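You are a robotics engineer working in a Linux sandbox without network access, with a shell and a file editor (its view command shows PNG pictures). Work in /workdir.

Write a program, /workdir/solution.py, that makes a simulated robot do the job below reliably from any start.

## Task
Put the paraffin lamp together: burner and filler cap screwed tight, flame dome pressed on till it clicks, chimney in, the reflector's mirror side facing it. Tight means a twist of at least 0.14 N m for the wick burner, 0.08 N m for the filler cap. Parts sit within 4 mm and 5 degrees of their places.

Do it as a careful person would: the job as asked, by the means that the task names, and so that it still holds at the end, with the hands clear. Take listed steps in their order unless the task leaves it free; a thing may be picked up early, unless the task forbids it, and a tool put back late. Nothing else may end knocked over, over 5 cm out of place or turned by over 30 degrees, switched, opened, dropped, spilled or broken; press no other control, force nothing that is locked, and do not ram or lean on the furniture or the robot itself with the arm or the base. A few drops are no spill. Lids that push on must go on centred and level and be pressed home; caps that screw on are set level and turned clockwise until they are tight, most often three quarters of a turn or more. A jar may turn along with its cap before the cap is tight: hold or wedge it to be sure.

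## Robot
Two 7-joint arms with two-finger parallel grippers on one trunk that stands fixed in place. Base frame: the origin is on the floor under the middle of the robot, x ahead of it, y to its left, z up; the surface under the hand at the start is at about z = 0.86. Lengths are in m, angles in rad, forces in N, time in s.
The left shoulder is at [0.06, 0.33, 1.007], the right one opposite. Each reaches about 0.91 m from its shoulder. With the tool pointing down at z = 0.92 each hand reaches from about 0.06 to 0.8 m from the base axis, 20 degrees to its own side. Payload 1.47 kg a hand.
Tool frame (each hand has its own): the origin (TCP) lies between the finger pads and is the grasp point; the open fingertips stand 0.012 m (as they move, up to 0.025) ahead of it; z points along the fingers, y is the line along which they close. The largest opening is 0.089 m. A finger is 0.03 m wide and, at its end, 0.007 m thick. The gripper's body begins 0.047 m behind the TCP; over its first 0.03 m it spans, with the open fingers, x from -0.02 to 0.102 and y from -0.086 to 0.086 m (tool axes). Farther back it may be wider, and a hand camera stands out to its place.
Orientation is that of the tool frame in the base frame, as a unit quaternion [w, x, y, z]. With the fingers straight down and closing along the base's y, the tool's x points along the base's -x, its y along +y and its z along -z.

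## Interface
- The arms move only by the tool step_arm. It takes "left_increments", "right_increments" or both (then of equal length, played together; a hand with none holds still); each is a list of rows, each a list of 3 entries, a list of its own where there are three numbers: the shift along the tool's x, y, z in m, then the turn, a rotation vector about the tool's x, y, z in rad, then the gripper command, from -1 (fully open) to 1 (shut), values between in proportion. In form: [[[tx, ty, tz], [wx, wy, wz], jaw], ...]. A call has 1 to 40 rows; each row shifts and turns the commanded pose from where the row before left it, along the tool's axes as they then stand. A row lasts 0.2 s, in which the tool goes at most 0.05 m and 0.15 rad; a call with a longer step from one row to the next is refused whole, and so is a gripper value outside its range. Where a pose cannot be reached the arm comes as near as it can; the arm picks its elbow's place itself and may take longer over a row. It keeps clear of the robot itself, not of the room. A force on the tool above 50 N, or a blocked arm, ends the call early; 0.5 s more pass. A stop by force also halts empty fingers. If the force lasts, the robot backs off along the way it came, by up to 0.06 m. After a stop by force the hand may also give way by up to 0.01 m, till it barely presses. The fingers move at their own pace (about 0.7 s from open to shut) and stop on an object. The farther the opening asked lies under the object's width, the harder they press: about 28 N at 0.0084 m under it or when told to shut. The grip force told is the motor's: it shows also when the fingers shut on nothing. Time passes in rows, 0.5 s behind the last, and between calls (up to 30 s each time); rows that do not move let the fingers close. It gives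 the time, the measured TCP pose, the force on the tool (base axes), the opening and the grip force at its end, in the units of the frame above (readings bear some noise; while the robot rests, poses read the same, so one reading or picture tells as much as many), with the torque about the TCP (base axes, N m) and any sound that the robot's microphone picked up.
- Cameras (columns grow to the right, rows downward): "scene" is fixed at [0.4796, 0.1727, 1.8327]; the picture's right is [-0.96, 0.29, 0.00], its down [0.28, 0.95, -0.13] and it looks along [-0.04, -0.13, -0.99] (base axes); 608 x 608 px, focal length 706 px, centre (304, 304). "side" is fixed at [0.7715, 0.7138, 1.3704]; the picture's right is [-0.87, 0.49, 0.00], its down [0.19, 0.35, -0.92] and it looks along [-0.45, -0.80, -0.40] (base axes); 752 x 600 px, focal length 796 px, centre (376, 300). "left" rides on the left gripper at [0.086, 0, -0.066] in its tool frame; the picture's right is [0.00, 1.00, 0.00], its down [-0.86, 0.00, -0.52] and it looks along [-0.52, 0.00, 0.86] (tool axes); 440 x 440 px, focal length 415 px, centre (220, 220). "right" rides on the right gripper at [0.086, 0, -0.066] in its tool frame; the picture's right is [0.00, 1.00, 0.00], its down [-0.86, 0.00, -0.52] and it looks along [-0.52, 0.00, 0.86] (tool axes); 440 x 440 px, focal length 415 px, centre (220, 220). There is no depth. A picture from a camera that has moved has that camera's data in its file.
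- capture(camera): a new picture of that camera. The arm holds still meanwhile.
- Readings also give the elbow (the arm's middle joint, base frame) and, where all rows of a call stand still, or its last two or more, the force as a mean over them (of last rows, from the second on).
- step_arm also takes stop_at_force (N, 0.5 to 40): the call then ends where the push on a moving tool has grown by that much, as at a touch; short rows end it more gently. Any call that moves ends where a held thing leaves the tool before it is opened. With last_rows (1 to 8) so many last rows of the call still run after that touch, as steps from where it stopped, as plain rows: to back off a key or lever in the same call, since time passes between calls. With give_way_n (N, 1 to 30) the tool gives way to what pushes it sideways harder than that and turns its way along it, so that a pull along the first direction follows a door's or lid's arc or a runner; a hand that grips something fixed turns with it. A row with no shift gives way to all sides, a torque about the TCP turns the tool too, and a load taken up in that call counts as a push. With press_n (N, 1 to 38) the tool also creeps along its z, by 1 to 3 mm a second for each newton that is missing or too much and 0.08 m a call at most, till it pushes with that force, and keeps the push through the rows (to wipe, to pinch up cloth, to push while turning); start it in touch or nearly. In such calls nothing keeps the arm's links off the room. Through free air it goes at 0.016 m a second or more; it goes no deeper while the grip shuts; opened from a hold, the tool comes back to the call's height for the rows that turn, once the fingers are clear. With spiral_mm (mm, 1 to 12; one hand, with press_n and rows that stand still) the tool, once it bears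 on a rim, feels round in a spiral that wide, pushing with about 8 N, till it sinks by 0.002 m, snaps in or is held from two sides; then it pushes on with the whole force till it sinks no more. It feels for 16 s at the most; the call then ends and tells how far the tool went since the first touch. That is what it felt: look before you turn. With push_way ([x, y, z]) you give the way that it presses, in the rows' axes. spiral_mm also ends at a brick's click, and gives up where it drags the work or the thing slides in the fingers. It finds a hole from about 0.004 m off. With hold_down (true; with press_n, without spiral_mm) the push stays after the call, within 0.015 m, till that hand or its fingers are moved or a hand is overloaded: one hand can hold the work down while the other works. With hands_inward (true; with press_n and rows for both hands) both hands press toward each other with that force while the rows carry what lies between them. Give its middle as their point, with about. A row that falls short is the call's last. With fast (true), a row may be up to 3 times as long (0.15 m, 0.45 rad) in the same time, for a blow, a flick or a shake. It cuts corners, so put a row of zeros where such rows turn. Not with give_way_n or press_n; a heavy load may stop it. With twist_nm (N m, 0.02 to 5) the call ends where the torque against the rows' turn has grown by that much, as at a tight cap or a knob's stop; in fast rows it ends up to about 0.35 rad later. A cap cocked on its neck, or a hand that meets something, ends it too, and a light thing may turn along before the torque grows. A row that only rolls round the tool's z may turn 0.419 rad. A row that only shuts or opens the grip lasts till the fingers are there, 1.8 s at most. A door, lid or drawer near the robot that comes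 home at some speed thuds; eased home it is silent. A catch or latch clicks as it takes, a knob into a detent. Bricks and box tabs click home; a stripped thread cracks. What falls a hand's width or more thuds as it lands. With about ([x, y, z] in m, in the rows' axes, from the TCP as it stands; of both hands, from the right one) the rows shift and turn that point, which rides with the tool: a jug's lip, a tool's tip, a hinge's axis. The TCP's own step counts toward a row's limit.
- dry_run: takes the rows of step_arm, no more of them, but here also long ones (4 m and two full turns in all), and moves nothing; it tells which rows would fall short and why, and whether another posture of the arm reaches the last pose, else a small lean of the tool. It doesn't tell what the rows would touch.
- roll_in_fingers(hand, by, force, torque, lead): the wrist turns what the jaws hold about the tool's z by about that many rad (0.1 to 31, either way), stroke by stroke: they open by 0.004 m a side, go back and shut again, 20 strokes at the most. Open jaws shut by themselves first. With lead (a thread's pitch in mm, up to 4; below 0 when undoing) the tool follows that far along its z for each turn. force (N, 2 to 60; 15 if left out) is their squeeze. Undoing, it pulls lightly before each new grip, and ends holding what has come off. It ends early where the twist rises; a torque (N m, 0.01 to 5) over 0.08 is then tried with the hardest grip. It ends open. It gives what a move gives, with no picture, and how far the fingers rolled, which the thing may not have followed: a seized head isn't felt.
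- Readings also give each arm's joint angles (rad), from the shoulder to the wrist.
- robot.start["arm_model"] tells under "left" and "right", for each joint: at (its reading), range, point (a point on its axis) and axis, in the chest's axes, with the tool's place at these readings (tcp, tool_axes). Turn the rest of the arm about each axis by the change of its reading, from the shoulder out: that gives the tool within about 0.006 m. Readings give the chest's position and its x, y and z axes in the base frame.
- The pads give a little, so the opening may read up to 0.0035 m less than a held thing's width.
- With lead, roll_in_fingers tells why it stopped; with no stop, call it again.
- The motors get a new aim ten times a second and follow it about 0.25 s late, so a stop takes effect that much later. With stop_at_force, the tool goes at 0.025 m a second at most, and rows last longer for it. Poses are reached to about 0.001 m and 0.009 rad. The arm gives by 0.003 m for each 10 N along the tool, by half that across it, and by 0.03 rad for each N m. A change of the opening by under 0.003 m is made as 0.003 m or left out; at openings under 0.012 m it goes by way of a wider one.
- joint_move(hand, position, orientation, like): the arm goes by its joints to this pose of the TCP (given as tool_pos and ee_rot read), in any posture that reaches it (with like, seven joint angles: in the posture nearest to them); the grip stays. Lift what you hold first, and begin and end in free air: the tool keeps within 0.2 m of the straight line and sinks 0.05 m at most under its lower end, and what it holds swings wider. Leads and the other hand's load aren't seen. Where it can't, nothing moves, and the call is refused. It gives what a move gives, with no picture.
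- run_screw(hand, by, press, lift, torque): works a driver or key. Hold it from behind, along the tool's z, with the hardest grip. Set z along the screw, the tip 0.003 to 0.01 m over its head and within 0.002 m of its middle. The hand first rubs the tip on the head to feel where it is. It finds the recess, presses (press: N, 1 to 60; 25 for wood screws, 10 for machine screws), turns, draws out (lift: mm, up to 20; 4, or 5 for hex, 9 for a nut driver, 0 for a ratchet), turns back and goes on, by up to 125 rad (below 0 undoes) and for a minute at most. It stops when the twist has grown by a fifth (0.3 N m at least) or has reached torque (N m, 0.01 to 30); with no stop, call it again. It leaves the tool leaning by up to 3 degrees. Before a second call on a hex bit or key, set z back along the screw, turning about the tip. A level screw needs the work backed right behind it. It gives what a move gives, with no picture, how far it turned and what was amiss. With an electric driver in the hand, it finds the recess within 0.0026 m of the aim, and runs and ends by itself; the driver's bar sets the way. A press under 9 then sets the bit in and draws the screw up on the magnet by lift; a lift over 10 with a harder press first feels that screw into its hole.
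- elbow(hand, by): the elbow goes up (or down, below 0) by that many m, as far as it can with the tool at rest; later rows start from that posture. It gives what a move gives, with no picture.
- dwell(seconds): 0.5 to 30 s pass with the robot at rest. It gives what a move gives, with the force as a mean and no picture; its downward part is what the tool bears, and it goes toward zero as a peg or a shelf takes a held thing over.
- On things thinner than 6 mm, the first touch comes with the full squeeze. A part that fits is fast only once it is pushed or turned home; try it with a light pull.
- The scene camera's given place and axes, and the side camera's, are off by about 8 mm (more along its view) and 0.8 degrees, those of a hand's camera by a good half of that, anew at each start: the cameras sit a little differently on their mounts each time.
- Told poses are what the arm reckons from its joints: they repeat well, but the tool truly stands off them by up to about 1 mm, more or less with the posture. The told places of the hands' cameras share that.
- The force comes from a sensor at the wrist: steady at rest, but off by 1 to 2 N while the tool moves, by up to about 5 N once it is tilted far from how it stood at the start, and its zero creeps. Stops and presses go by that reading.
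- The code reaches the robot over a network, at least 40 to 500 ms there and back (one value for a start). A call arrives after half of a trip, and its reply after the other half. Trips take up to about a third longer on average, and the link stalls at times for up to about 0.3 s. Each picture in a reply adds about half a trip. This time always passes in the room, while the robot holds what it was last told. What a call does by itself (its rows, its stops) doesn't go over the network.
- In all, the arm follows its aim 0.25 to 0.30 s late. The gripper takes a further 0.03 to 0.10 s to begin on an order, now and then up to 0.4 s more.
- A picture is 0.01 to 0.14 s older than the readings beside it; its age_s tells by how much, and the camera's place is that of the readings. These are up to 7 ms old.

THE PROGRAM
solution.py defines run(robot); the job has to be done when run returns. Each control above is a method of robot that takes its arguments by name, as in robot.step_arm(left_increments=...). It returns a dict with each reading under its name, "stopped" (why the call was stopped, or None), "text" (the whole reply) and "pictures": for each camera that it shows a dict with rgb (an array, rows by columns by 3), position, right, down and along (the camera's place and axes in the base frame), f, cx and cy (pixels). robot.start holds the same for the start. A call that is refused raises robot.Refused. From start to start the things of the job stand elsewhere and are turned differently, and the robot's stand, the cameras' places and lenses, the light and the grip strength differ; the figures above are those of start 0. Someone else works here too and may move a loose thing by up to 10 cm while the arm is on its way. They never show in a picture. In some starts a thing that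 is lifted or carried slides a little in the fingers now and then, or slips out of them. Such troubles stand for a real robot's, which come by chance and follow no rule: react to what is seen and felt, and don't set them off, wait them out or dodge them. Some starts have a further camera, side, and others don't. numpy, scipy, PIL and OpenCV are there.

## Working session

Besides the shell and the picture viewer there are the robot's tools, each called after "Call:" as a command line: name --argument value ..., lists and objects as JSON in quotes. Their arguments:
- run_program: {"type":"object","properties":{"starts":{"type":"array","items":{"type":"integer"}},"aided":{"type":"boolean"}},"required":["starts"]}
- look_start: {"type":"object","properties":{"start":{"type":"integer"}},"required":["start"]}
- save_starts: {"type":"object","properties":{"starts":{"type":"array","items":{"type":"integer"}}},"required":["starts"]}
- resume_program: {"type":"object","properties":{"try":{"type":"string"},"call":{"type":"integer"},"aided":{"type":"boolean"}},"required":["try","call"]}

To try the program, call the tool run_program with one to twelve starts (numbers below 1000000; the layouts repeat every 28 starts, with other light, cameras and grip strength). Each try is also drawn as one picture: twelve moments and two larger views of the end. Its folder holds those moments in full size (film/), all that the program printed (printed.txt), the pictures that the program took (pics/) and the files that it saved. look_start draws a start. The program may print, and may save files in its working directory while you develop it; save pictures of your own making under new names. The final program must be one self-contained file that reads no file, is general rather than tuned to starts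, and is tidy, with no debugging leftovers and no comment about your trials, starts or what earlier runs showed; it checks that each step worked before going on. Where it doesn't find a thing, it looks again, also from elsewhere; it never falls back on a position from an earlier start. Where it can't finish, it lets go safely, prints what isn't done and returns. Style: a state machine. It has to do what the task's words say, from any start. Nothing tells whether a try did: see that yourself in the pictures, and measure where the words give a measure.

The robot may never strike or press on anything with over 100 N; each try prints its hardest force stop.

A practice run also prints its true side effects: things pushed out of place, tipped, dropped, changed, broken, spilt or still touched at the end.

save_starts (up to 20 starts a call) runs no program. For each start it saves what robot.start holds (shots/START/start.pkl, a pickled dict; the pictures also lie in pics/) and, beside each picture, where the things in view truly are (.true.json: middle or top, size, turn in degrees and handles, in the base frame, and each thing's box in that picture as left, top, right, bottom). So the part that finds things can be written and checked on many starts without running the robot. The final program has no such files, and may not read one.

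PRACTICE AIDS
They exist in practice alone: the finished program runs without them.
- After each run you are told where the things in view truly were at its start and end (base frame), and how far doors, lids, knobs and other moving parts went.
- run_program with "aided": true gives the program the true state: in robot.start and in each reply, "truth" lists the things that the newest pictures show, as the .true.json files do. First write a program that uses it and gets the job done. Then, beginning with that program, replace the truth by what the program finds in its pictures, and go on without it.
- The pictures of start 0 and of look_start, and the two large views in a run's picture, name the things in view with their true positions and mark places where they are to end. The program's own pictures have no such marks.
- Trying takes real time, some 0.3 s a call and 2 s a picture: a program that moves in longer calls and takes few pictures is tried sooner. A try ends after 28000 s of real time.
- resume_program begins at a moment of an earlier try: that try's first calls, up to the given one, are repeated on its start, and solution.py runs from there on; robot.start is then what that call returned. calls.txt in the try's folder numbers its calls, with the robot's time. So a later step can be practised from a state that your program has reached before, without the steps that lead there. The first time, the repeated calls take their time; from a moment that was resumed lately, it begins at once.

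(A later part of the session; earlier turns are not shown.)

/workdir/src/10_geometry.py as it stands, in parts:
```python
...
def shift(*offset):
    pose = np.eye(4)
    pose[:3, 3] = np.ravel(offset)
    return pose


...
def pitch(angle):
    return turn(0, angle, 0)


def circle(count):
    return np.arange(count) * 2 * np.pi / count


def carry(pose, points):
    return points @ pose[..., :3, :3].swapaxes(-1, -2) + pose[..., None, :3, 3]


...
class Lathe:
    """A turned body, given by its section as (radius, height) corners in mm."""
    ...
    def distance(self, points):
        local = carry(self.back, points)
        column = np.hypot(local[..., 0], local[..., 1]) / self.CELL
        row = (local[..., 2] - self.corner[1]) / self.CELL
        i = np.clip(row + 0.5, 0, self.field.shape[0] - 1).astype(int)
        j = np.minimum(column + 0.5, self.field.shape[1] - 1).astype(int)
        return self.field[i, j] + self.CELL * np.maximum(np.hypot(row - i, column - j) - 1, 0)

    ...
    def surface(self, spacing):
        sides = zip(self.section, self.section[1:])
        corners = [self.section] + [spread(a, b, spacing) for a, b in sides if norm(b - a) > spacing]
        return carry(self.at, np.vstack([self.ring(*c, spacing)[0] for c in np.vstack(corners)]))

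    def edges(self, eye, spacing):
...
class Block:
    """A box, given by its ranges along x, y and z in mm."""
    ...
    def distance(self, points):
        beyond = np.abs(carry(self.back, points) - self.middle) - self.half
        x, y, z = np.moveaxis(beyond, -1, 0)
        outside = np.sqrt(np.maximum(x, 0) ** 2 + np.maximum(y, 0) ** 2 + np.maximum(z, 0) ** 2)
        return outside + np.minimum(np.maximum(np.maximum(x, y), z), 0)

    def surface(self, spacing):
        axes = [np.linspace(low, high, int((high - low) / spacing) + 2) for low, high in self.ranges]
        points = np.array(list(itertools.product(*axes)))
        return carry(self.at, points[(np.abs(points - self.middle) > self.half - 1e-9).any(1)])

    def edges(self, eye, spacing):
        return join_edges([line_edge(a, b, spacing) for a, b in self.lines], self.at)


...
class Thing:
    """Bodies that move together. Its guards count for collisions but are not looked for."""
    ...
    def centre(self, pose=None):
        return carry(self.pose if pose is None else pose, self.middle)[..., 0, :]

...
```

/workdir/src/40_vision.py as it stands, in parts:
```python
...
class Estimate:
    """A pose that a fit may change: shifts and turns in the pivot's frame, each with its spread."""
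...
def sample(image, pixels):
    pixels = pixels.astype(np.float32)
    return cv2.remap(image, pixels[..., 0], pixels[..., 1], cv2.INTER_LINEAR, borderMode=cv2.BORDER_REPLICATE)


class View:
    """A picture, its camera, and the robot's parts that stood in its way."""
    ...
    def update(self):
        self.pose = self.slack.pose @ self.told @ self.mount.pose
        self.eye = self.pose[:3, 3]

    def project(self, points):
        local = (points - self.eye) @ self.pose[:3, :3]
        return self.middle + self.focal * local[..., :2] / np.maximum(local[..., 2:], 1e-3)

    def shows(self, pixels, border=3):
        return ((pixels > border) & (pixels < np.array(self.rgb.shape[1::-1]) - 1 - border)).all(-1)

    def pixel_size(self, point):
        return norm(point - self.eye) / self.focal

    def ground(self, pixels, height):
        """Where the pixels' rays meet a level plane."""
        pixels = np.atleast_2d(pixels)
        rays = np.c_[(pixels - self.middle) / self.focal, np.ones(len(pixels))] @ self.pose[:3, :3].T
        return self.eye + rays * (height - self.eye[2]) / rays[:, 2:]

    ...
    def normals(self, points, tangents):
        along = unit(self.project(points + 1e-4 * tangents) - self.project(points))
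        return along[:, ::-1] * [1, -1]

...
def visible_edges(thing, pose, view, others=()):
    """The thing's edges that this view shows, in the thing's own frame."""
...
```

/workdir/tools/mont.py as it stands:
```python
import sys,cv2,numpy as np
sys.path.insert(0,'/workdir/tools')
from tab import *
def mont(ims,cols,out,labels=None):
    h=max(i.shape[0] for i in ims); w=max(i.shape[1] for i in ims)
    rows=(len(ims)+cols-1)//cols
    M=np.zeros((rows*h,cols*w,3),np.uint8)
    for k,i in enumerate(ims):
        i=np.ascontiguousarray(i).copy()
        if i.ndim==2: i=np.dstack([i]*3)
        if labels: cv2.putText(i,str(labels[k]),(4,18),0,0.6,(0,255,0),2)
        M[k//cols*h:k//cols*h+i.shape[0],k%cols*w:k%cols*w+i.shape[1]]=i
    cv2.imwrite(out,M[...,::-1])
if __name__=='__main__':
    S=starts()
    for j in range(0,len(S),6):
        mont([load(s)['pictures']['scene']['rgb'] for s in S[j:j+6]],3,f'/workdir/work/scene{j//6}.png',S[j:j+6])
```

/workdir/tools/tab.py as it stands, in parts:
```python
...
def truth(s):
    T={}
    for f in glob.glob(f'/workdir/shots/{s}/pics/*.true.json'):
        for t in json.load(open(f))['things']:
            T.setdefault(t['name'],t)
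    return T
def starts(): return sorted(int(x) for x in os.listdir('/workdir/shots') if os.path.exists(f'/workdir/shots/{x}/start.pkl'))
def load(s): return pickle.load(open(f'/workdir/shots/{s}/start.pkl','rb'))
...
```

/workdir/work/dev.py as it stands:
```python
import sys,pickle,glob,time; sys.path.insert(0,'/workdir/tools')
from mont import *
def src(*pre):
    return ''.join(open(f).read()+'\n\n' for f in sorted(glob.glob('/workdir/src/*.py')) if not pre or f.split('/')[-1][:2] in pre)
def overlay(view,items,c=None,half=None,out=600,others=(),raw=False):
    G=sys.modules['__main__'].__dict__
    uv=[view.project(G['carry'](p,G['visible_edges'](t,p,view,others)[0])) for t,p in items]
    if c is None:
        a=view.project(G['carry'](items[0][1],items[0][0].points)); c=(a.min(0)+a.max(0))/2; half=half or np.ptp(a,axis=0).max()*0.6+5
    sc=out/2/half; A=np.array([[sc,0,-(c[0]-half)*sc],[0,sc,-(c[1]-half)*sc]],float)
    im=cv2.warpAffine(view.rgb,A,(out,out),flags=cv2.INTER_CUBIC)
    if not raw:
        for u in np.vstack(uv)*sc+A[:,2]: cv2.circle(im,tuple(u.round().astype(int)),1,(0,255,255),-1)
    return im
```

View /workdir/work/m.png

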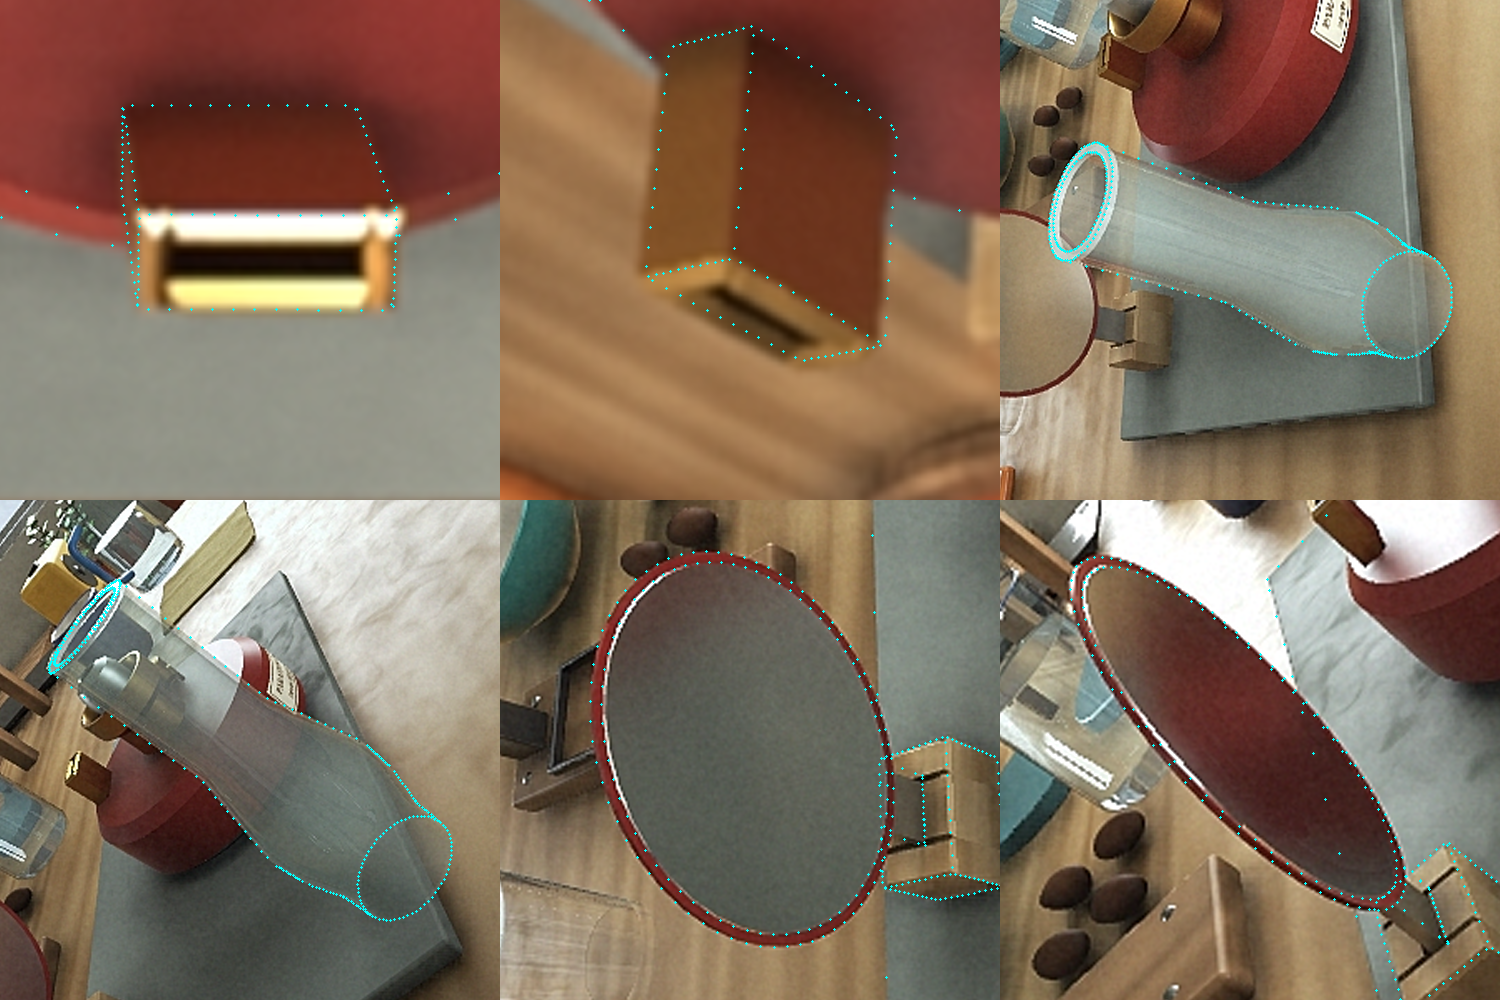

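```bash
cd /workdir; cat > src/20_shapes.py <<'E'
# --------------------------------------------------------------------------
# The lamp: shapes in mm, each part's frame at its foot with z up its axis
# --------------------------------------------------------------------------

BOARD_THICKNESS = 12 * MM
STAND = shift(0.081, 0.155, 0)
FILLER = shift(0, -0.058, 0)
SOCKET = shift(0.062, 0, 0)


def make_board():
    plate = Block((-120, 120), (-220, 220), (-12, 0), lines=lambda a, b: min(a[2], b[2]) > -1)
    return Thing("board", [plate, Block((-14.3, 14.3), (-22.4, 22.4), (0, 28), STAND)])


def make_tank():
    return Thing("tank", [
        Lathe([(0, 0), (79.7, 0), (79.7, 46.3), (71.6, 54.7), (0, 54.7)], (1, 2, 3), (1,)),
        Lathe([(0, 54), (16.5, 54), (16.5, 66.7), (14.4, 68.5), (0, 68.5)], (3,), (1,)),
        Lathe([(0, 54), (9.3, 54), (9.3, 66.7), (6.9, 68.5), (0, 68.5)], (3,), (1,), FILLER),
        Block((-5.3, 5.3), (-13.3, 13.3), (54.7, 80.7), SOCKET)])


def make_burner():
    body = Lathe([(0, 14), (18.4, 14), (18.4, 0), (21.1, 0), (21.1, 21), (28.8, 27.3), (28.8, 43), (26.5, 43),
                  (26.5, 31), (13.5, 31), (13.5, 38), (5.9, 38), (5.9, 49), (3.8, 49), (3.8, 53), (0, 53)],
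                 (2, 3, 5, 6, 7, 9, 10, 14), (3, 4, 5, 11))
    knob_sweep = Lathe([(20, 9), (34.5, 9), (34.5, 23.3), (20, 23.3)])
    return Thing("wick burner", [body], [knob_sweep])


def make_cap():
    return Thing("filler cap", [Lathe([(0, 14), (10.8, 14), (10.8, 0), (13.3, 0), (13.3, 17.7), (0, 18)], (2, 3, 4), (3,))])


def make_dome():
    return Thing("flame dome", [Lathe([(14.8, 0), (16.5, 0), (16.5, 21), (14.4, 26.8), (7, 30), (7, 28), (13, 25), (14.8, 20)],
                                      (0, 1, 3, 4), (1, 2))])


def make_chimney():
    glass = Lathe([(22, 0), (24.9, 0), (24.9, 18.5), (29.2, 40), (29.5, 55), (18.9, 100.5), (18.4, 165), (15.4, 165),
                   (15.9, 100), (26.5, 55), (26.2, 40), (22, 18.5)], (1, 6, 7), (1, 2, 3, 4, 5))
    return Thing("chimney", [glass], glass=True)


def make_reflector():
    disc = Lathe([(0, 7), (52, 7), (52, 11.3), (49.1, 11.3), (0, 11.3)], (1, 2, 3), at=shift(0, 0, 0.105) @ pitch(-np.pi / 2))
    return Thing("reflector", [Block((-1.5, 1.5), (-9.3, 9.3), (0, 110)), disc])
E
cat > src/45_search.py <<'E'
def grid(radius, step, axes=np.eye(3)[:2]):
    """Offsets within a radius, in the plane of two axes."""
    line = np.arange(-(radius // step), radius // step + 1) * step
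    plane = np.array(list(itertools.product(line, line)))
    return plane[norm(plane, axis=1) <= radius + step / 2] @ axes


def agreement(thing, pose, views, offsets=np.zeros((1, 3)), tolerance=0.0, others=None):
    """For each offset of the pose, how well the pictures show the thing's edges there (0 to 1)."""
    total, count = np.zeros(len(offsets)), np.zeros(len(offsets))
    for view in views:
        size = view.pixel_size(thing.centre(pose))
        blur = int(np.clip(2 ** np.round(np.log2(tolerance / size + 0.1)), 1, 8))
        if others is None:
            points, tangents = thing.edges(pose, view.eye, (2 + blur) * size)
        else:
            points, tangents = visible_edges(thing, pose, view, others)
        if not len(points):
            continue
        points = carry(pose, points)
        x, y = view.normals(points, tangents @ pose[:3, :3].T).T
        pixels = view.project(points + offsets[:, None])
        grain, shown = sample(view.grain(blur), pixels), view.shows(pixels)
        total += (shown * (grain[..., 0] * (x * x - y * y) + grain[..., 1] * 2 * x * y)).sum(1)
        count += shown.sum(1)
    return total / (count + 10)


def locate(thing, guesses, views, others=(), keep=4):
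    """The best pose near any of the guesses, with its agreement.

    A guess is a pose, the offsets to try, their step, and the spreads and axes for the final fit.
    """
    found = []
    for pose, offsets, step, sigma, axes in guesses:
        scores = agreement(thing, pose, views, offsets, step)
        found.append((scores.max(), shift(offsets[scores.argmax()]) @ pose, sigma, axes))
    fitted = []
    for _, pose, sigma, axes in sorted(found, key=lambda entry: -entry[0])[:keep]:
        estimate = Estimate(sigma, pose, shift(thing.centre(pose) - axes[:3, 3]) @ axes)
        fit({thing: estimate}, views, others)
        fitted.append((agreement(thing, estimate.pose, views, others=others)[0], estimate.pose))
    return max(fitted, key=lambda entry: entry[0])
E
cat > work/p1.py <<'E'
from dev import *
exec(src('10','20','30','40','45'))
tank,board=make_tank(),make_board()
FLAT=[.01,.01,.0003,0,0,.1]
def redness(rgb):
    r,g,b=np.moveaxis(rgb.astype(np.float32),-1,0); return ((r-g>0.2*(r+g+b))&(g-b<0.25*(r-g))).astype(np.float32)
ims=[];out={}
for s in starts():
    t0=time.time(); d=load(s); T=truth(s); v=View(d['pictures']['scene'],Estimate([.008,.008,.012,.014,.014,.014]))
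    n=int(0.12/v.pixel_size(v.ground(v.middle,.92)[0])); red=cv2.blur(redness(v.rgb),(n,n))
    c=v.ground(np.array(np.unravel_index(red.argmax(),red.shape)[::-1]),.92)[0]; c[2]=.872
    sc,tank.pose=locate(tank,[(shift(c)@yaw(a),grid(.03,.003),.003,FLAT,np.eye(4)) for a in circle(36)],[v]); t1=time.time()
    sb,board.pose=locate(board,[(shift(c)@yaw(a),grid(.1,.008),.008,FLAT,np.eye(4)) for a in circle(120)],[v],[tank])
    ang=lambda P:np.degrees(np.arctan2(P[1,0],P[0,0])).round(1)
    print(s,round(red.max(),2),round(sc,2),((tank.pose[:2,3]-T['lamp tank']['centre'][:2])*1000).round(),ang(tank.pose),round(sb,2),((board.pose[:2,3]-T['lamp board']['centre'][:2])*1000).round(),ang(board.pose),round(t1-t0,1),round(time.time()-t1,1),end=' | ')
    # move the camera so that tank and board lie at their true places
    et=Estimate([.02]*3+[0,0,.05],tank.pose); tp=shift(*T['lamp tank']['centre'][:2],.872); bp=shift(*T['lamp board']['centre'][:2],.872)
    v.slack.base=bp@inv(shift(board.pose[:3,3])@yaw(np.radians((ang(board.pose)+90)%180-90))); v.slack.sigma[:]=[.01,.01,.01,.01,.01,.01]; v.update()
    tank.pose,board.pose=tp,bp
    fit({tank:Estimate([0]*6,tp),board:Estimate([0]*6,bp)},[v],[tank,board],cameras=['slack'])
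    print(agreement(tank,tp,[v],others=[]).round(2),agreement(board,bp,[v],others=[tank]).round(2))
    out[s]=v.pose
pickle.dump(out,open('scenecal.pkl','wb'))
E
cd work; python p1.py
```

```text
0 0.9 0.66 [  3. -11.] 0.4 0.65 [  3. -12.] 0.5 0.7 0.8 | [0.67] [0.65]
1 0.91 0.74 [-6.  7.] -1.2 0.64 [-7.  8.] -0.3 0.6 0.8 | [0.73] [0.65]
2 0.86 0.71 [-3.  5.] -0.3 0.74 [-4.  5.] -0.1 0.6 0.7 | [0.72] [0.71]
4 0.9 0.61 [ -7. -17.] 0.0 0.51 [ -8. -18.] 0.1 0.6 0.7 | [0.63] [0.55]
5 0.87 0.66 [ 1. -4.] 0.7 0.75 [ 1. -4.] 0.4 0.5 1.0 | [0.67] [0.74]
6 0.88 0.72 [ 9. 24.] -0.5 0.68 [ 9. 25.] 0.2 0.6 0.7 | [0.71] [0.7]
7 0.92 0.61 [-10.  -5.] 1.0 0.64 [-10.  -1.] 0.2 0.5 0.8 | [0.64] [0.69]
8 0.9 0.65 [-3. 15.] -0.1 0.56 [-4. 17.] -0.1 0.5 0.9 | [0.68] [0.71]
9 0.86 0.7 [13. 28.] -0.2 0.66 [13. 27.] -0.3 0.5 0.9 | [0.71] [0.73]Traceback (most recent call last):
  File "/workdir/work/p1.py", line 15, in <module>
    print(s,round(red.max(),2),round(sc,2),((tank.pose[:2,3]-T['lamp tank']['centre'][:2])*1000).round(),ang(tank.pose),round(sb,2),((board.pose[:2,3]-T['lamp board']['centre'][:2])*1000).round(),ang(board.pose),round(t1-t0,1),round(time.time()-t1,1),end=' | ')
                                                                                                                                                       ~^^^^^^^^^^^^^^
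KeyError: 'lamp board'
```

```bash
cd /workdir/work; sed -i "s/d=load(s); T=truth(s);/d=load(s); T=truth(s); T['lamp board']=dict(centre=np.array(T['lamp tank']['centre'])+[.025,0,0]);/" p1.py; python p1.py | tail -20
```

```text
9 0.86 0.7 [13. 28.] -0.2 0.66 [13. 27.] -0.3 0.5 0.9 | [0.71] [0.73]
10 0.9 0.72 [7. 7.] -0.6 0.75 [7. 7.] -0.0 0.6 0.8 | [0.73] [0.76]
11 0.86 0.66 [-16.  -1.] -0.3 0.64 [-17.  -2.] -0.3 0.7 0.9 | [0.68] [0.68]
12 0.9 0.72 [-2.  6.] -0.8 0.72 [-2.  6.] -0.7 0.5 0.9 | [0.72] [0.73]
13 0.88 0.67 [-9. -1.] -0.3 0.56 [-11.  -4.] -0.1 0.6 1.0 | [0.68] [0.67]
14 0.9 0.72 [ 6. 12.] -0.6 0.72 [ 6. 12.] 0.1 0.6 0.9 | [0.71] [0.72]
15 0.9 0.67 [-4.  9.] -0.2 0.56 [-3. 14.] 0.2 0.6 0.8 | [0.75] [0.7]
16 0.9 0.67 [-4.  3.] -0.2 0.57 [-4.  0.] 0.1 0.6 1.0 | [0.68] [0.66]
17 0.88 0.69 [17. -7.] 0.8 0.68 [17. -7.] 1.0 0.6 0.7 | [0.7] [0.69]
18 0.87 0.65 [8. 8.] -3.5 0.71 [8. 8.] -0.7 0.4 0.7 | [0.65] [0.71]
19 0.89 0.7 [5. 6.] -0.6 0.69 [5. 4.] -0.5 0.5 1.0 | [0.7] [0.69]
20 0.84 0.73 [2. 1.] 0.4 0.68 [1. 2.] 0.5 0.5 1.0 | [0.73] [0.76]
21 0.89 0.66 [-9. 15.] -0.6 0.67 [-9. 15.] -0.1 0.5 1.0 | [0.66] [0.69]
22 0.87 0.66 [  7. -12.] -0.3 0.61 [  8. -10.] -0.4 0.6 0.7 | [0.71] [0.71]
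23 0.91 0.69 [-3. -9.] 0.3 0.64 [-3. -9.] -0.3 0.6 0.7 | [0.72] [0.68]
24 0.89 0.71 [ 0. -4.] -0.2 0.65 [-0. -3.] 0.1 0.6 1.0 | [0.71] [0.74]
25 0.91 0.67 [-3.  8.] -0.1 0.69 [-4.  7.] -0.6 0.6 0.7 | [0.66] [0.71]
26 0.9 0.61 [  7. -13.] -0.9 0.62 [  8. -11.] -0.3 0.5 1.0 | [0.65] [0.72]
27 0.9 0.7 [15. -3.] -0.7 0.67 [15. -3.] -0.5 0.6 0.7 | [0.72] [0.69]
31 0.84 0.68 [ -5. -18.] 0.4 0.7 [ -4. -20.] -0.0 0.5 0.9 | [0.71] [0.74]
```

```bash
cd /workdir/work; cat > p2.py <<'E'
from dev import *
exec(src('10','20','30','40','45'))
cal=pickle.load(open('scenecal.pkl','rb'))
def sview(s):
    d=load(s); v=View(d['pictures']['scene'],Estimate([0]*6)); v.told=cal[s]; v.update(); return v
if __name__=='__main__':
  rows=[]
  for n,h in (('wick burner',.05),('filler cap',.03),('flame dome',.035),('lamp chimney',.11)):
    for s in starts():
        v=sview(s); c=np.array(truth(s)[n]['centre']); rows.append(overlay(v,[],v.project(c),h/v.pixel_size(c),out=128,raw=True) if 0 else None)
        u=v.project(c); half=h/v.pixel_size(c); sc=64/half
        rows[-1]=cv2.warpAffine(v.rgb,np.array([[sc,0,-(u[0]-half)*sc],[0,sc,-(u[1]-half)*sc]]),(128,128),flags=cv2.INTER_CUBIC)
  mont(rows,14,'m.png',starts()*4)
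E
python p2.py
```

```text
(no output)
```

View /workdir/work/m.png

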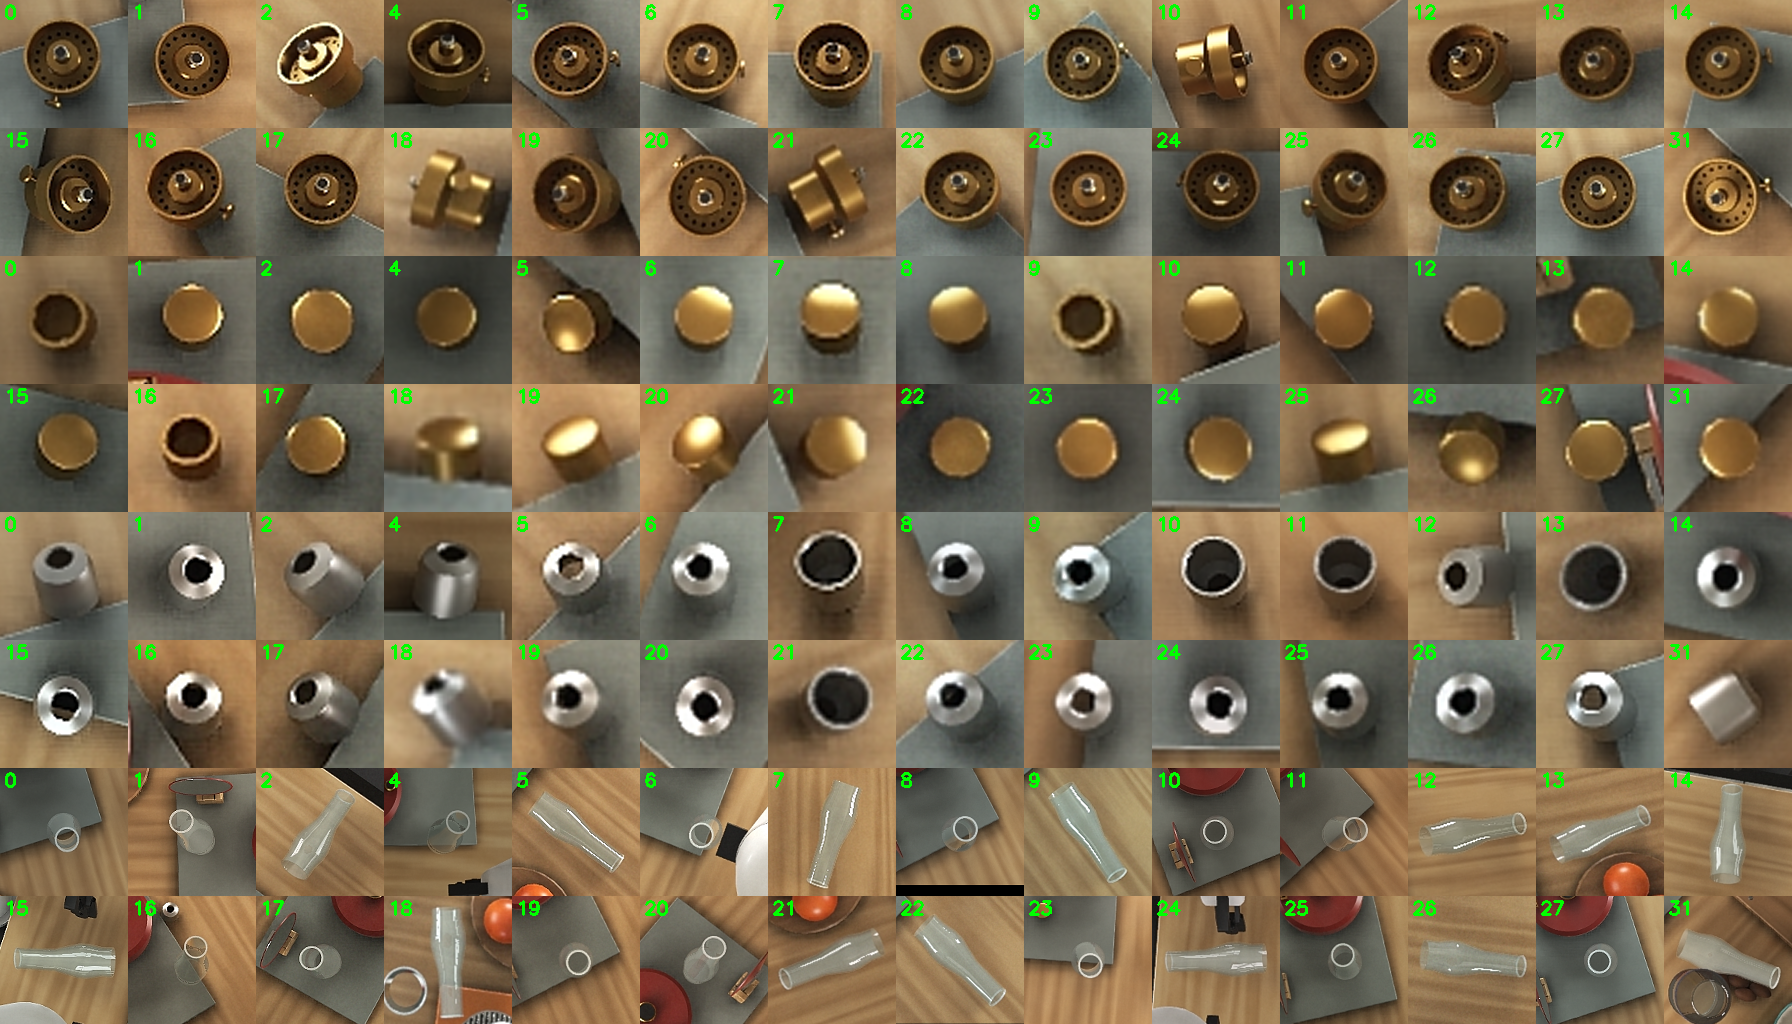

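```bash
cd /workdir/work; cat > p3.py <<'E'
from p2 import *
import __main__; __main__.__dict__.update(globals())
tank,board=make_tank(),make_board()
def feats(v):
    rgb=cv2.GaussianBlur(v.rgb.astype(np.float32),(0,0),.8)+6; r,g,b=np.moveaxis(rgb,-1,0)
    warm=np.log(r/b); green=np.log(g/np.sqrt(r*b)); return np.dstack([warm,green,np.log(g)])
import matplotlib; matplotlib.use('Agg'); import matplotlib.pyplot as plt
fig,ax=plt.subplots(4,7,figsize=(19,11),sharex=True,sharey=True)
for a,s in zip(ax.flat,starts()):
    v=sview(s); T=truth(s); F=feats(v); tp=np.array([*T['lamp tank']['centre'][:2],.872])
    g=grid(.4,.006)+tp; onb=(np.abs(g[:,0]-tp[0]-.025)<.11)&(np.abs(g[:,1]-tp[1])<.21)&(norm(g-tp,axis=1)>.1)
    tb=(g[:,0]<tp[0]-.11)&(g[:,0]>tp[0]-.25)
    S=lambda P:sample(F,v.project(P)[v.shows(v.project(P))][None])[0]
    for P,c in((g[tb],'tan'),(g[onb],'gray')): f=S(P); a.plot(f[:,0],f[:,1],'.',c=c,ms=1)
    for n,r,c in(('wick burner',.022,'r'),('filler cap',.01,'m'),('flame dome',.012,'b'),('lamp chimney',.015,'g')):
        f=S(grid(r,r/5)+T[n]['centre']); a.plot(f[:,0],f[:,1],'.',c=c,ms=2)
    a.set_title(str(s)); a.set_xlim(-.4,2.2); a.set_ylim(-.15,.5)
plt.tight_layout(); plt.savefig('m.png',dpi=90)
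E
python p3.py
```

```text
Traceback (most recent call last):
  File "/workdir/work/p3.py", line 7, in <module>
    import matplotlib; matplotlib.use('Agg'); import matplotlib.pyplot as plt
    ^^^^^^^^^^^^^^^^^
ModuleNotFoundError: No module named 'matplotlib'
```

```bash
cd /workdir/work; cat > p3.py <<'E'
from p2 import *
def feats(v):
    rgb=cv2.GaussianBlur(v.rgb.astype(np.float32),(0,0),.8)+6; r,g,b=np.moveaxis(rgb,-1,0)
    warm=np.log(r/b); green=np.log(g/np.sqrt(r*b)); return np.dstack([warm,green,np.log(g)])
ims=[]
for s in starts():
    v=sview(s); T=truth(s); F=feats(v); tp=np.array([*T['lamp tank']['centre'][:2],.872])
    g=grid(.4,.006)+tp; onb=(np.abs(g[:,0]-tp[0]-.025)<.11)&(np.abs(g[:,1]-tp[1])<.21)&(norm(g-tp,axis=1)>.1)
    tb=(g[:,0]<tp[0]-.11)&(g[:,0]>tp[0]-.25)
    S=lambda P:sample(F,v.project(P)[v.shows(v.project(P))][None])[0]
    im=np.full((200,260,3),255,np.uint8)
    for x in (0,.5,1,1.5,2): im[:,int((x+.3)*100)]=220
    for y in (0,.1,.2,.3): im[int(150-y*350)]=220
    def plot(f,c):
        for a,b,_ in f: cv2.circle(im,(int((a+.3)*100),int(150-b*350)),0,c,-1)
    for P,c in((g[tb],(200,160,100)),(g[onb],(130,130,130))): plot(S(P),c)
    for n,r,c in(('wick burner',.022,(255,0,0)),('filler cap',.01,(255,0,255)),('flame dome',.012,(0,0,255)),('lamp chimney',.015,(0,160,0))):
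        plot(S(grid(r,r/5)+T[n]['centre']),c)
    ims.append(im)
mont(ims,7,'m.png',starts())
E
python p3.py
```

```text
(no output)
```

View /workdir/work/m.png

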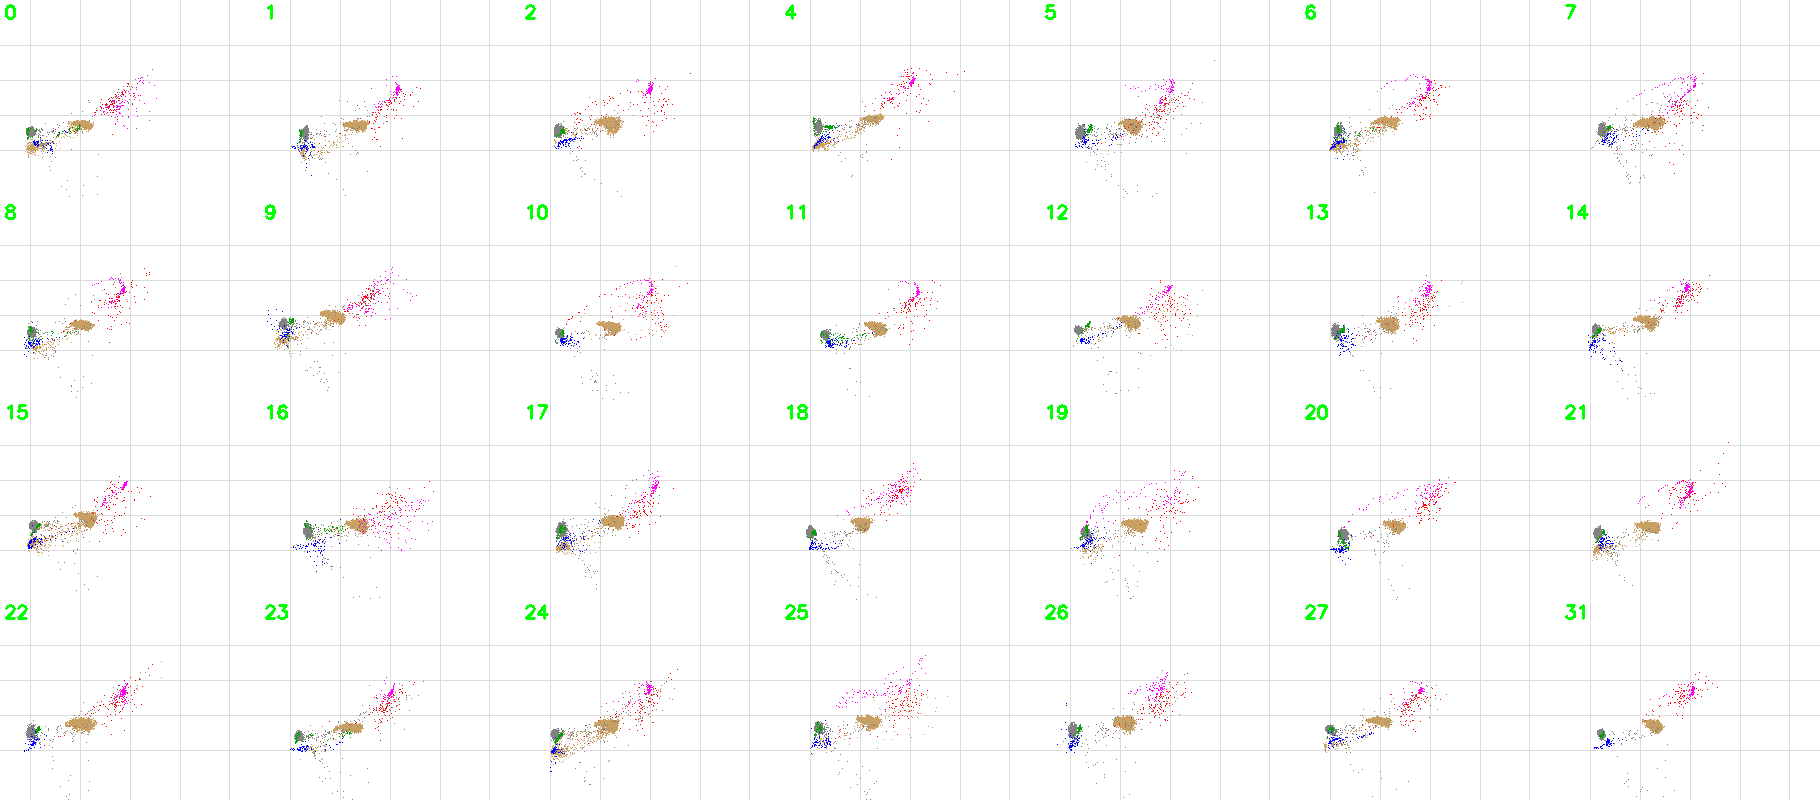

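```bash
cd /workdir/work; cat > p4.py <<'E'
from p2 import *
tank,board=make_tank(),make_board()
def chroma(v):
    r,g,b=np.moveaxis(cv2.GaussianBlur(v.rgb.astype(np.float32),(0,0),.8)+6,-1,0)
    return np.dstack([np.log(r/b),np.log(g/np.sqrt(r*b))])
parts={'wick burner':(make_burner(),[(0,1),(22,8),(75,12)],'brass',.022),'filler cap':(make_cap(),[(0,1),(31,8),(90,8),(180,1)],'brass',.011),
 'flame dome':(make_dome(),[(0,1),(26,8),(90,12),(180,1)],'pale',.013),'lamp chimney':(make_chimney(),[(0,1),(96,36)],'pale',.018)}
def rests(th,tilts):
    out=[]
    for t,n in tilts:
        for a in circle(n):
            P=yaw(a)@pitch(np.radians(t)); c=th.centre(P); low=carry(P,th.bodies[0].surface(.004))[:,2].min()
            out.append((t,shift(-c[0],-c[1],-low)@P))
    return out
R={n:rests(p[0],p[1]) for n,p in parts.items()}
for s in starts():
    v=sview(s); T=truth(s); tp=np.array([*T['lamp tank']['centre'][:2],.872]); tank.pose=shift(tp); board.pose=shift(tp+[.025,0,0])
    C=chroma(v); g=grid(.25,.01)+tp; g=g[board.distance(g)<1e-4]; C=C-np.median(sample(C,v.project(g)[None])[0],0); w,gr=C[...,0],C[...,1]
    masks=dict(brass=(gr>.045)&(gr<.25)&(w>.55),pale=(np.abs(w-.05)<.25)&(np.abs(gr+.02)<.07))
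    line=f'{s:2d} '
    for n,(th,tilts,col,rad) in parts.items():
        t0=time.time(); k=int(2*rad/v.pixel_size(tp))|1; like=cv2.blur(masks[col].astype(np.float32),(k,k))
        busy=cv2.blur(norm(v.grain(1),axis=2),(2*k,2*k))
        step=.003; found=[]
        tile=np.array(list(itertools.product(np.arange(-10,11)*step,np.arange(-10,11)*step,[0])))
        for c in grid(.6,21*step)+[.55,.05,TABLE]:
            if not .2<c[0]<.95: continue
            if board.distance(c[None]+[0,0,.01])[0]<0: c=c+[0,0,.012]
            u=v.project(c+tile+[0,0,rad]); L=sample(like,u[None])[0]; ok=(L>.25)&(sample(busy,u[None])[0]>.08)&v.shows(u)&(tank.distance(c+tile+[0,0,.02])>rad*.8)
            if not ok.any(): continue
            best=(0,)
            for t,P in R[n]:
                sc=agreement(th,shift(c)@P,[v],tile[ok],step)*np.minimum(1,.4+L[ok]); i=sc.argmax()
                if sc[i]>best[0]: best=(sc[i],t,shift(c+tile[ok][i])@P)
            if best[0]>0: found.append(best)
        found.sort(key=lambda e:-e[0]); tc=np.array(T[n]['centre'])
        d=[norm((th.centre(f[2])-tc)[:2]) for f in found]; good=[i for i in range(len(d)) if d[i]<.02]; bad=[i for i in range(len(d)) if d[i]>.05]
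        line+=f"| {'ok' if good and good[0]==0 else 'XX'} {found[good[0]][0] if good else 0:.2f}/{found[bad[0]][0] if bad else 0:.2f} t{found[good[0]][1] if good else -1}/{T[n]['tilt']} {time.time()-t0:.0f}s "
    print(line,flush=True)
E
timeout 570 python p4.py
```

```text
 0 | ok 0.68/0.24 t22/0 1s | ok 0.58/0.47 t180/180 0s | XX 0.41/0.52 t26/24 2s | ok 0.62/0.47 t0/0 5s 
 1 | ok 0.73/0.44 t0/0 1s | ok 0.57/0.50 t180/0 0s | XX 0.54/0.57 t180/0 2s | ok 0.56/0.46 t0/0 7s 
 2 | ok 0.53/0.28 t22/30 1s | ok 0.63/0.44 t180/0 0s | XX 0.40/0.50 t26/27 2s | ok 0.43/0.36 t96/96 6s 
 4 | ok 0.56/0.36 t22/18 1s | ok 0.53/0.49 t180/0 0s | XX 0.26/0.56 t90/27 3s | XX 0.37/0.38 t0/0 6s 
 5 | ok 0.69/0.30 t0/0 1s | XX 0.45/0.52 t31/33 0s | ok 0.46/0.42 t26/0 2s | ok 0.44/0.36 t96/96 5s 
 6 | ok 0.69/0.31 t0/0 1s | ok 0.57/0.52 t180/0 0s | XX 0.55/0.61 t26/0 2s | ok 0.66/0.40 t0/0 6s 
 7 | ok 0.60/0.22 t0/0 1s | ok 0.48/0.47 t31/0 0s | ok 0.50/0.44 t26/180 3s | ok 0.45/0.41 t96/96 6s 
 8 | ok 0.68/0.28 t0/0 1s | ok 0.60/0.59 t31/0 0s | XX 0.55/0.56 t26/0 2s | ok 0.53/0.41 t0/0 7s 
 9 | ok 0.66/0.27 t22/0 1s | ok 0.53/0.43 t180/180 0s | XX 0.49/0.53 t26/0 2s | ok 0.45/0.35 t96/96 5s 
10 | XX 0.19/0.24 t75/74 1s | ok 0.46/0.39 t31/0 0s | XX 0.61/0.66 t26/180 2s | ok 0.73/0.36 t0/0 5s 
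11 | ok 0.71/0.30 t0/0 1s | ok 0.60/0.54 t0/0 0s | ok 0.61/0.59 t26/180 2s | ok 0.58/0.46 t0/0 4s 
12 | ok 0.52/0.28 t22/19 1s | ok 0.56/0.41 t180/0 0s | XX 0.40/0.47 t26/26 2s | XX 0.47/0.52 t96/96 3s 
13 | ok 0.67/0.42 t0/0 1s | ok 0.53/0.44 t180/0 0s | ok 0.59/0.44 t180/180 2s | XX 0.48/0.51 t96/96 4s 
14 | ok 0.73/0.33 t0/0 1s | XX 0.48/0.51 t0/0 0s | ok 0.61/0.44 t180/0 2s | ok 0.48/0.43 t96/96 5s 
15 | ok 0.57/0.14 t22/22 0s | ok 0.58/0.52 t31/0 0s | ok 0.65/0.52 t180/0 2s | XX 0.41/0.44 t96/96 6s 
16 | ok 0.63/0.24 t0/0 1s | XX 0.41/0.50 t180/180 0s | XX 0.53/0.56 t26/0 2s | XX 0.34/0.36 t0/0 5s 
17 | ok 0.68/0.34 t0/0 1s | ok 0.57/0.53 t0/0 0s | XX 0.34/0.60 t26/25 2s | ok 0.63/0.34 t0/0 6s 
18 | ok 0.28/0.25 t75/75 1s | XX 0.20/0.34 t31/30 0s | XX 0.32/0.50 t90/26 2s | ok 0.49/0.45 t96/89 4s 
19 | ok 0.57/0.24 t22/19 1s | XX 0.35/0.45 t31/31 0s | XX 0.49/0.62 t26/0 2s | ok 0.70/0.41 t0/0 5s 
20 | ok 0.66/0.35 t22/0 1s | XX 0.34/0.46 t180/33 0s | ok 0.62/0.59 t180/0 2s | XX 0.52/0.55 t0/0 5s 
21 | ok 0.33/0.27 t22/74 1s | ok 0.39/0.38 t31/0 0s | XX 0.57/0.62 t180/180 2s | ok 0.53/0.41 t96/96 6s 
22 | ok 0.69/0.30 t22/0 1s | ok 0.63/0.53 t180/0 0s | XX 0.48/0.49 t26/0 2s | ok 0.48/0.42 t96/96 5s 
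23 | ok 0.73/0.25 t0/0 1s | ok 0.65/0.49 t180/0 0s | XX 0.55/0.57 t180/0 2s | ok 0.62/0.42 t0/0 5s 
24 | ok 0.60/0.27 t22/0 0s | ok 0.57/0.44 t180/0 0s | ok 0.59/0.52 t180/0 2s | XX 0.37/0.37 t96/96 6s 
25 | ok 0.56/0.24 t22/18 1s | XX 0.38/0.45 t31/31 0s | XX 0.55/0.65 t26/0 2s | ok 0.58/0.37 t0/0 4s 
26 | ok 0.64/0.21 t0/0 0s | ok 0.47/0.45 t180/32 0s | ok 0.48/0.41 t180/0 2s | ok 0.53/0.41 t96/96 4s 
27 | ok 0.74/0.27 t22/0 1s | XX 0.52/0.54 t180/0 0s | XX 0.50/0.66 t26/0 2s | ok 0.74/0.37 t0/0 5s 
31 | ok 0.69/0.28 t22/18 1s | XX 0.47/0.53 t180/0 0s | XX 0.40/0.51 t180/90 2s | ok 0.56/0.41 t96/96 4s 
```

```bash
cd /workdir/work; cat > p5.py <<'E'
from p2 import *
tank,board=make_tank(),make_board()
def logs(v):
    r,g,b=np.moveaxis(cv2.GaussianBlur(v.rgb.astype(np.float32),(0,0),.8)+6,-1,0)
    return np.dstack([np.log(r/b),np.log(g/np.sqrt(r*b)),np.log(g)])
def classes(v,tp):
    board.pose=shift(tp+[.025,0,0])
    C=logs(v); g=grid(.25,.01)+tp; on=board.distance(g)<1e-4; ref=np.median(sample(C,v.project(g[on])[None])[0],0); C=C-ref
    wood=np.median(sample(C,v.project(g[~on])[None])[0],0)
    w,gr,l=np.moveaxis(C,-1,0)
    dy,dx=np.gradient(cv2.GaussianBlur(l,(0,0),.7)); rough=np.hypot(dx,dy)
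    pix=np.mgrid[:608,:608][::-1].reshape(2,-1).T
    onb=(board.distance(v.ground(pix,.872))<.002).reshape(608,608)
    table=(np.abs(w-wood[0])<.2)&(np.abs(gr-wood[1])<.035)&(rough<.06)&(l>wood[2]-.9)
    slab=onb&(np.abs(w)<.1)&(np.abs(gr)<.025)&(rough<.035)
    brass=(gr>.045)&(gr<.25)&(w>.55); pale=(np.abs(w-.05)<.25)&(np.abs(gr+.02)<.07)
    im=np.zeros((608,608,3),np.uint8); im[:]=(200,0,0); im[pale]=(0,255,255); im[brass]=(255,255,0); im[table]=(90,60,30); im[slab]=(80,80,80)
    return im
S=eval(sys.argv[1]); ims=[]
for s in S:
    ims.append(cv2.resize(classes(sview(s),np.array([*truth(s)['lamp tank']['centre'][:2],.872])),(480,480),interpolation=cv2.INTER_AREA))
mont(ims,4,'m.png',S)
E
python p5.py "[0,2,4,9,10,13,16,18,19,21,27,31]"
```

```text
(no output)
```

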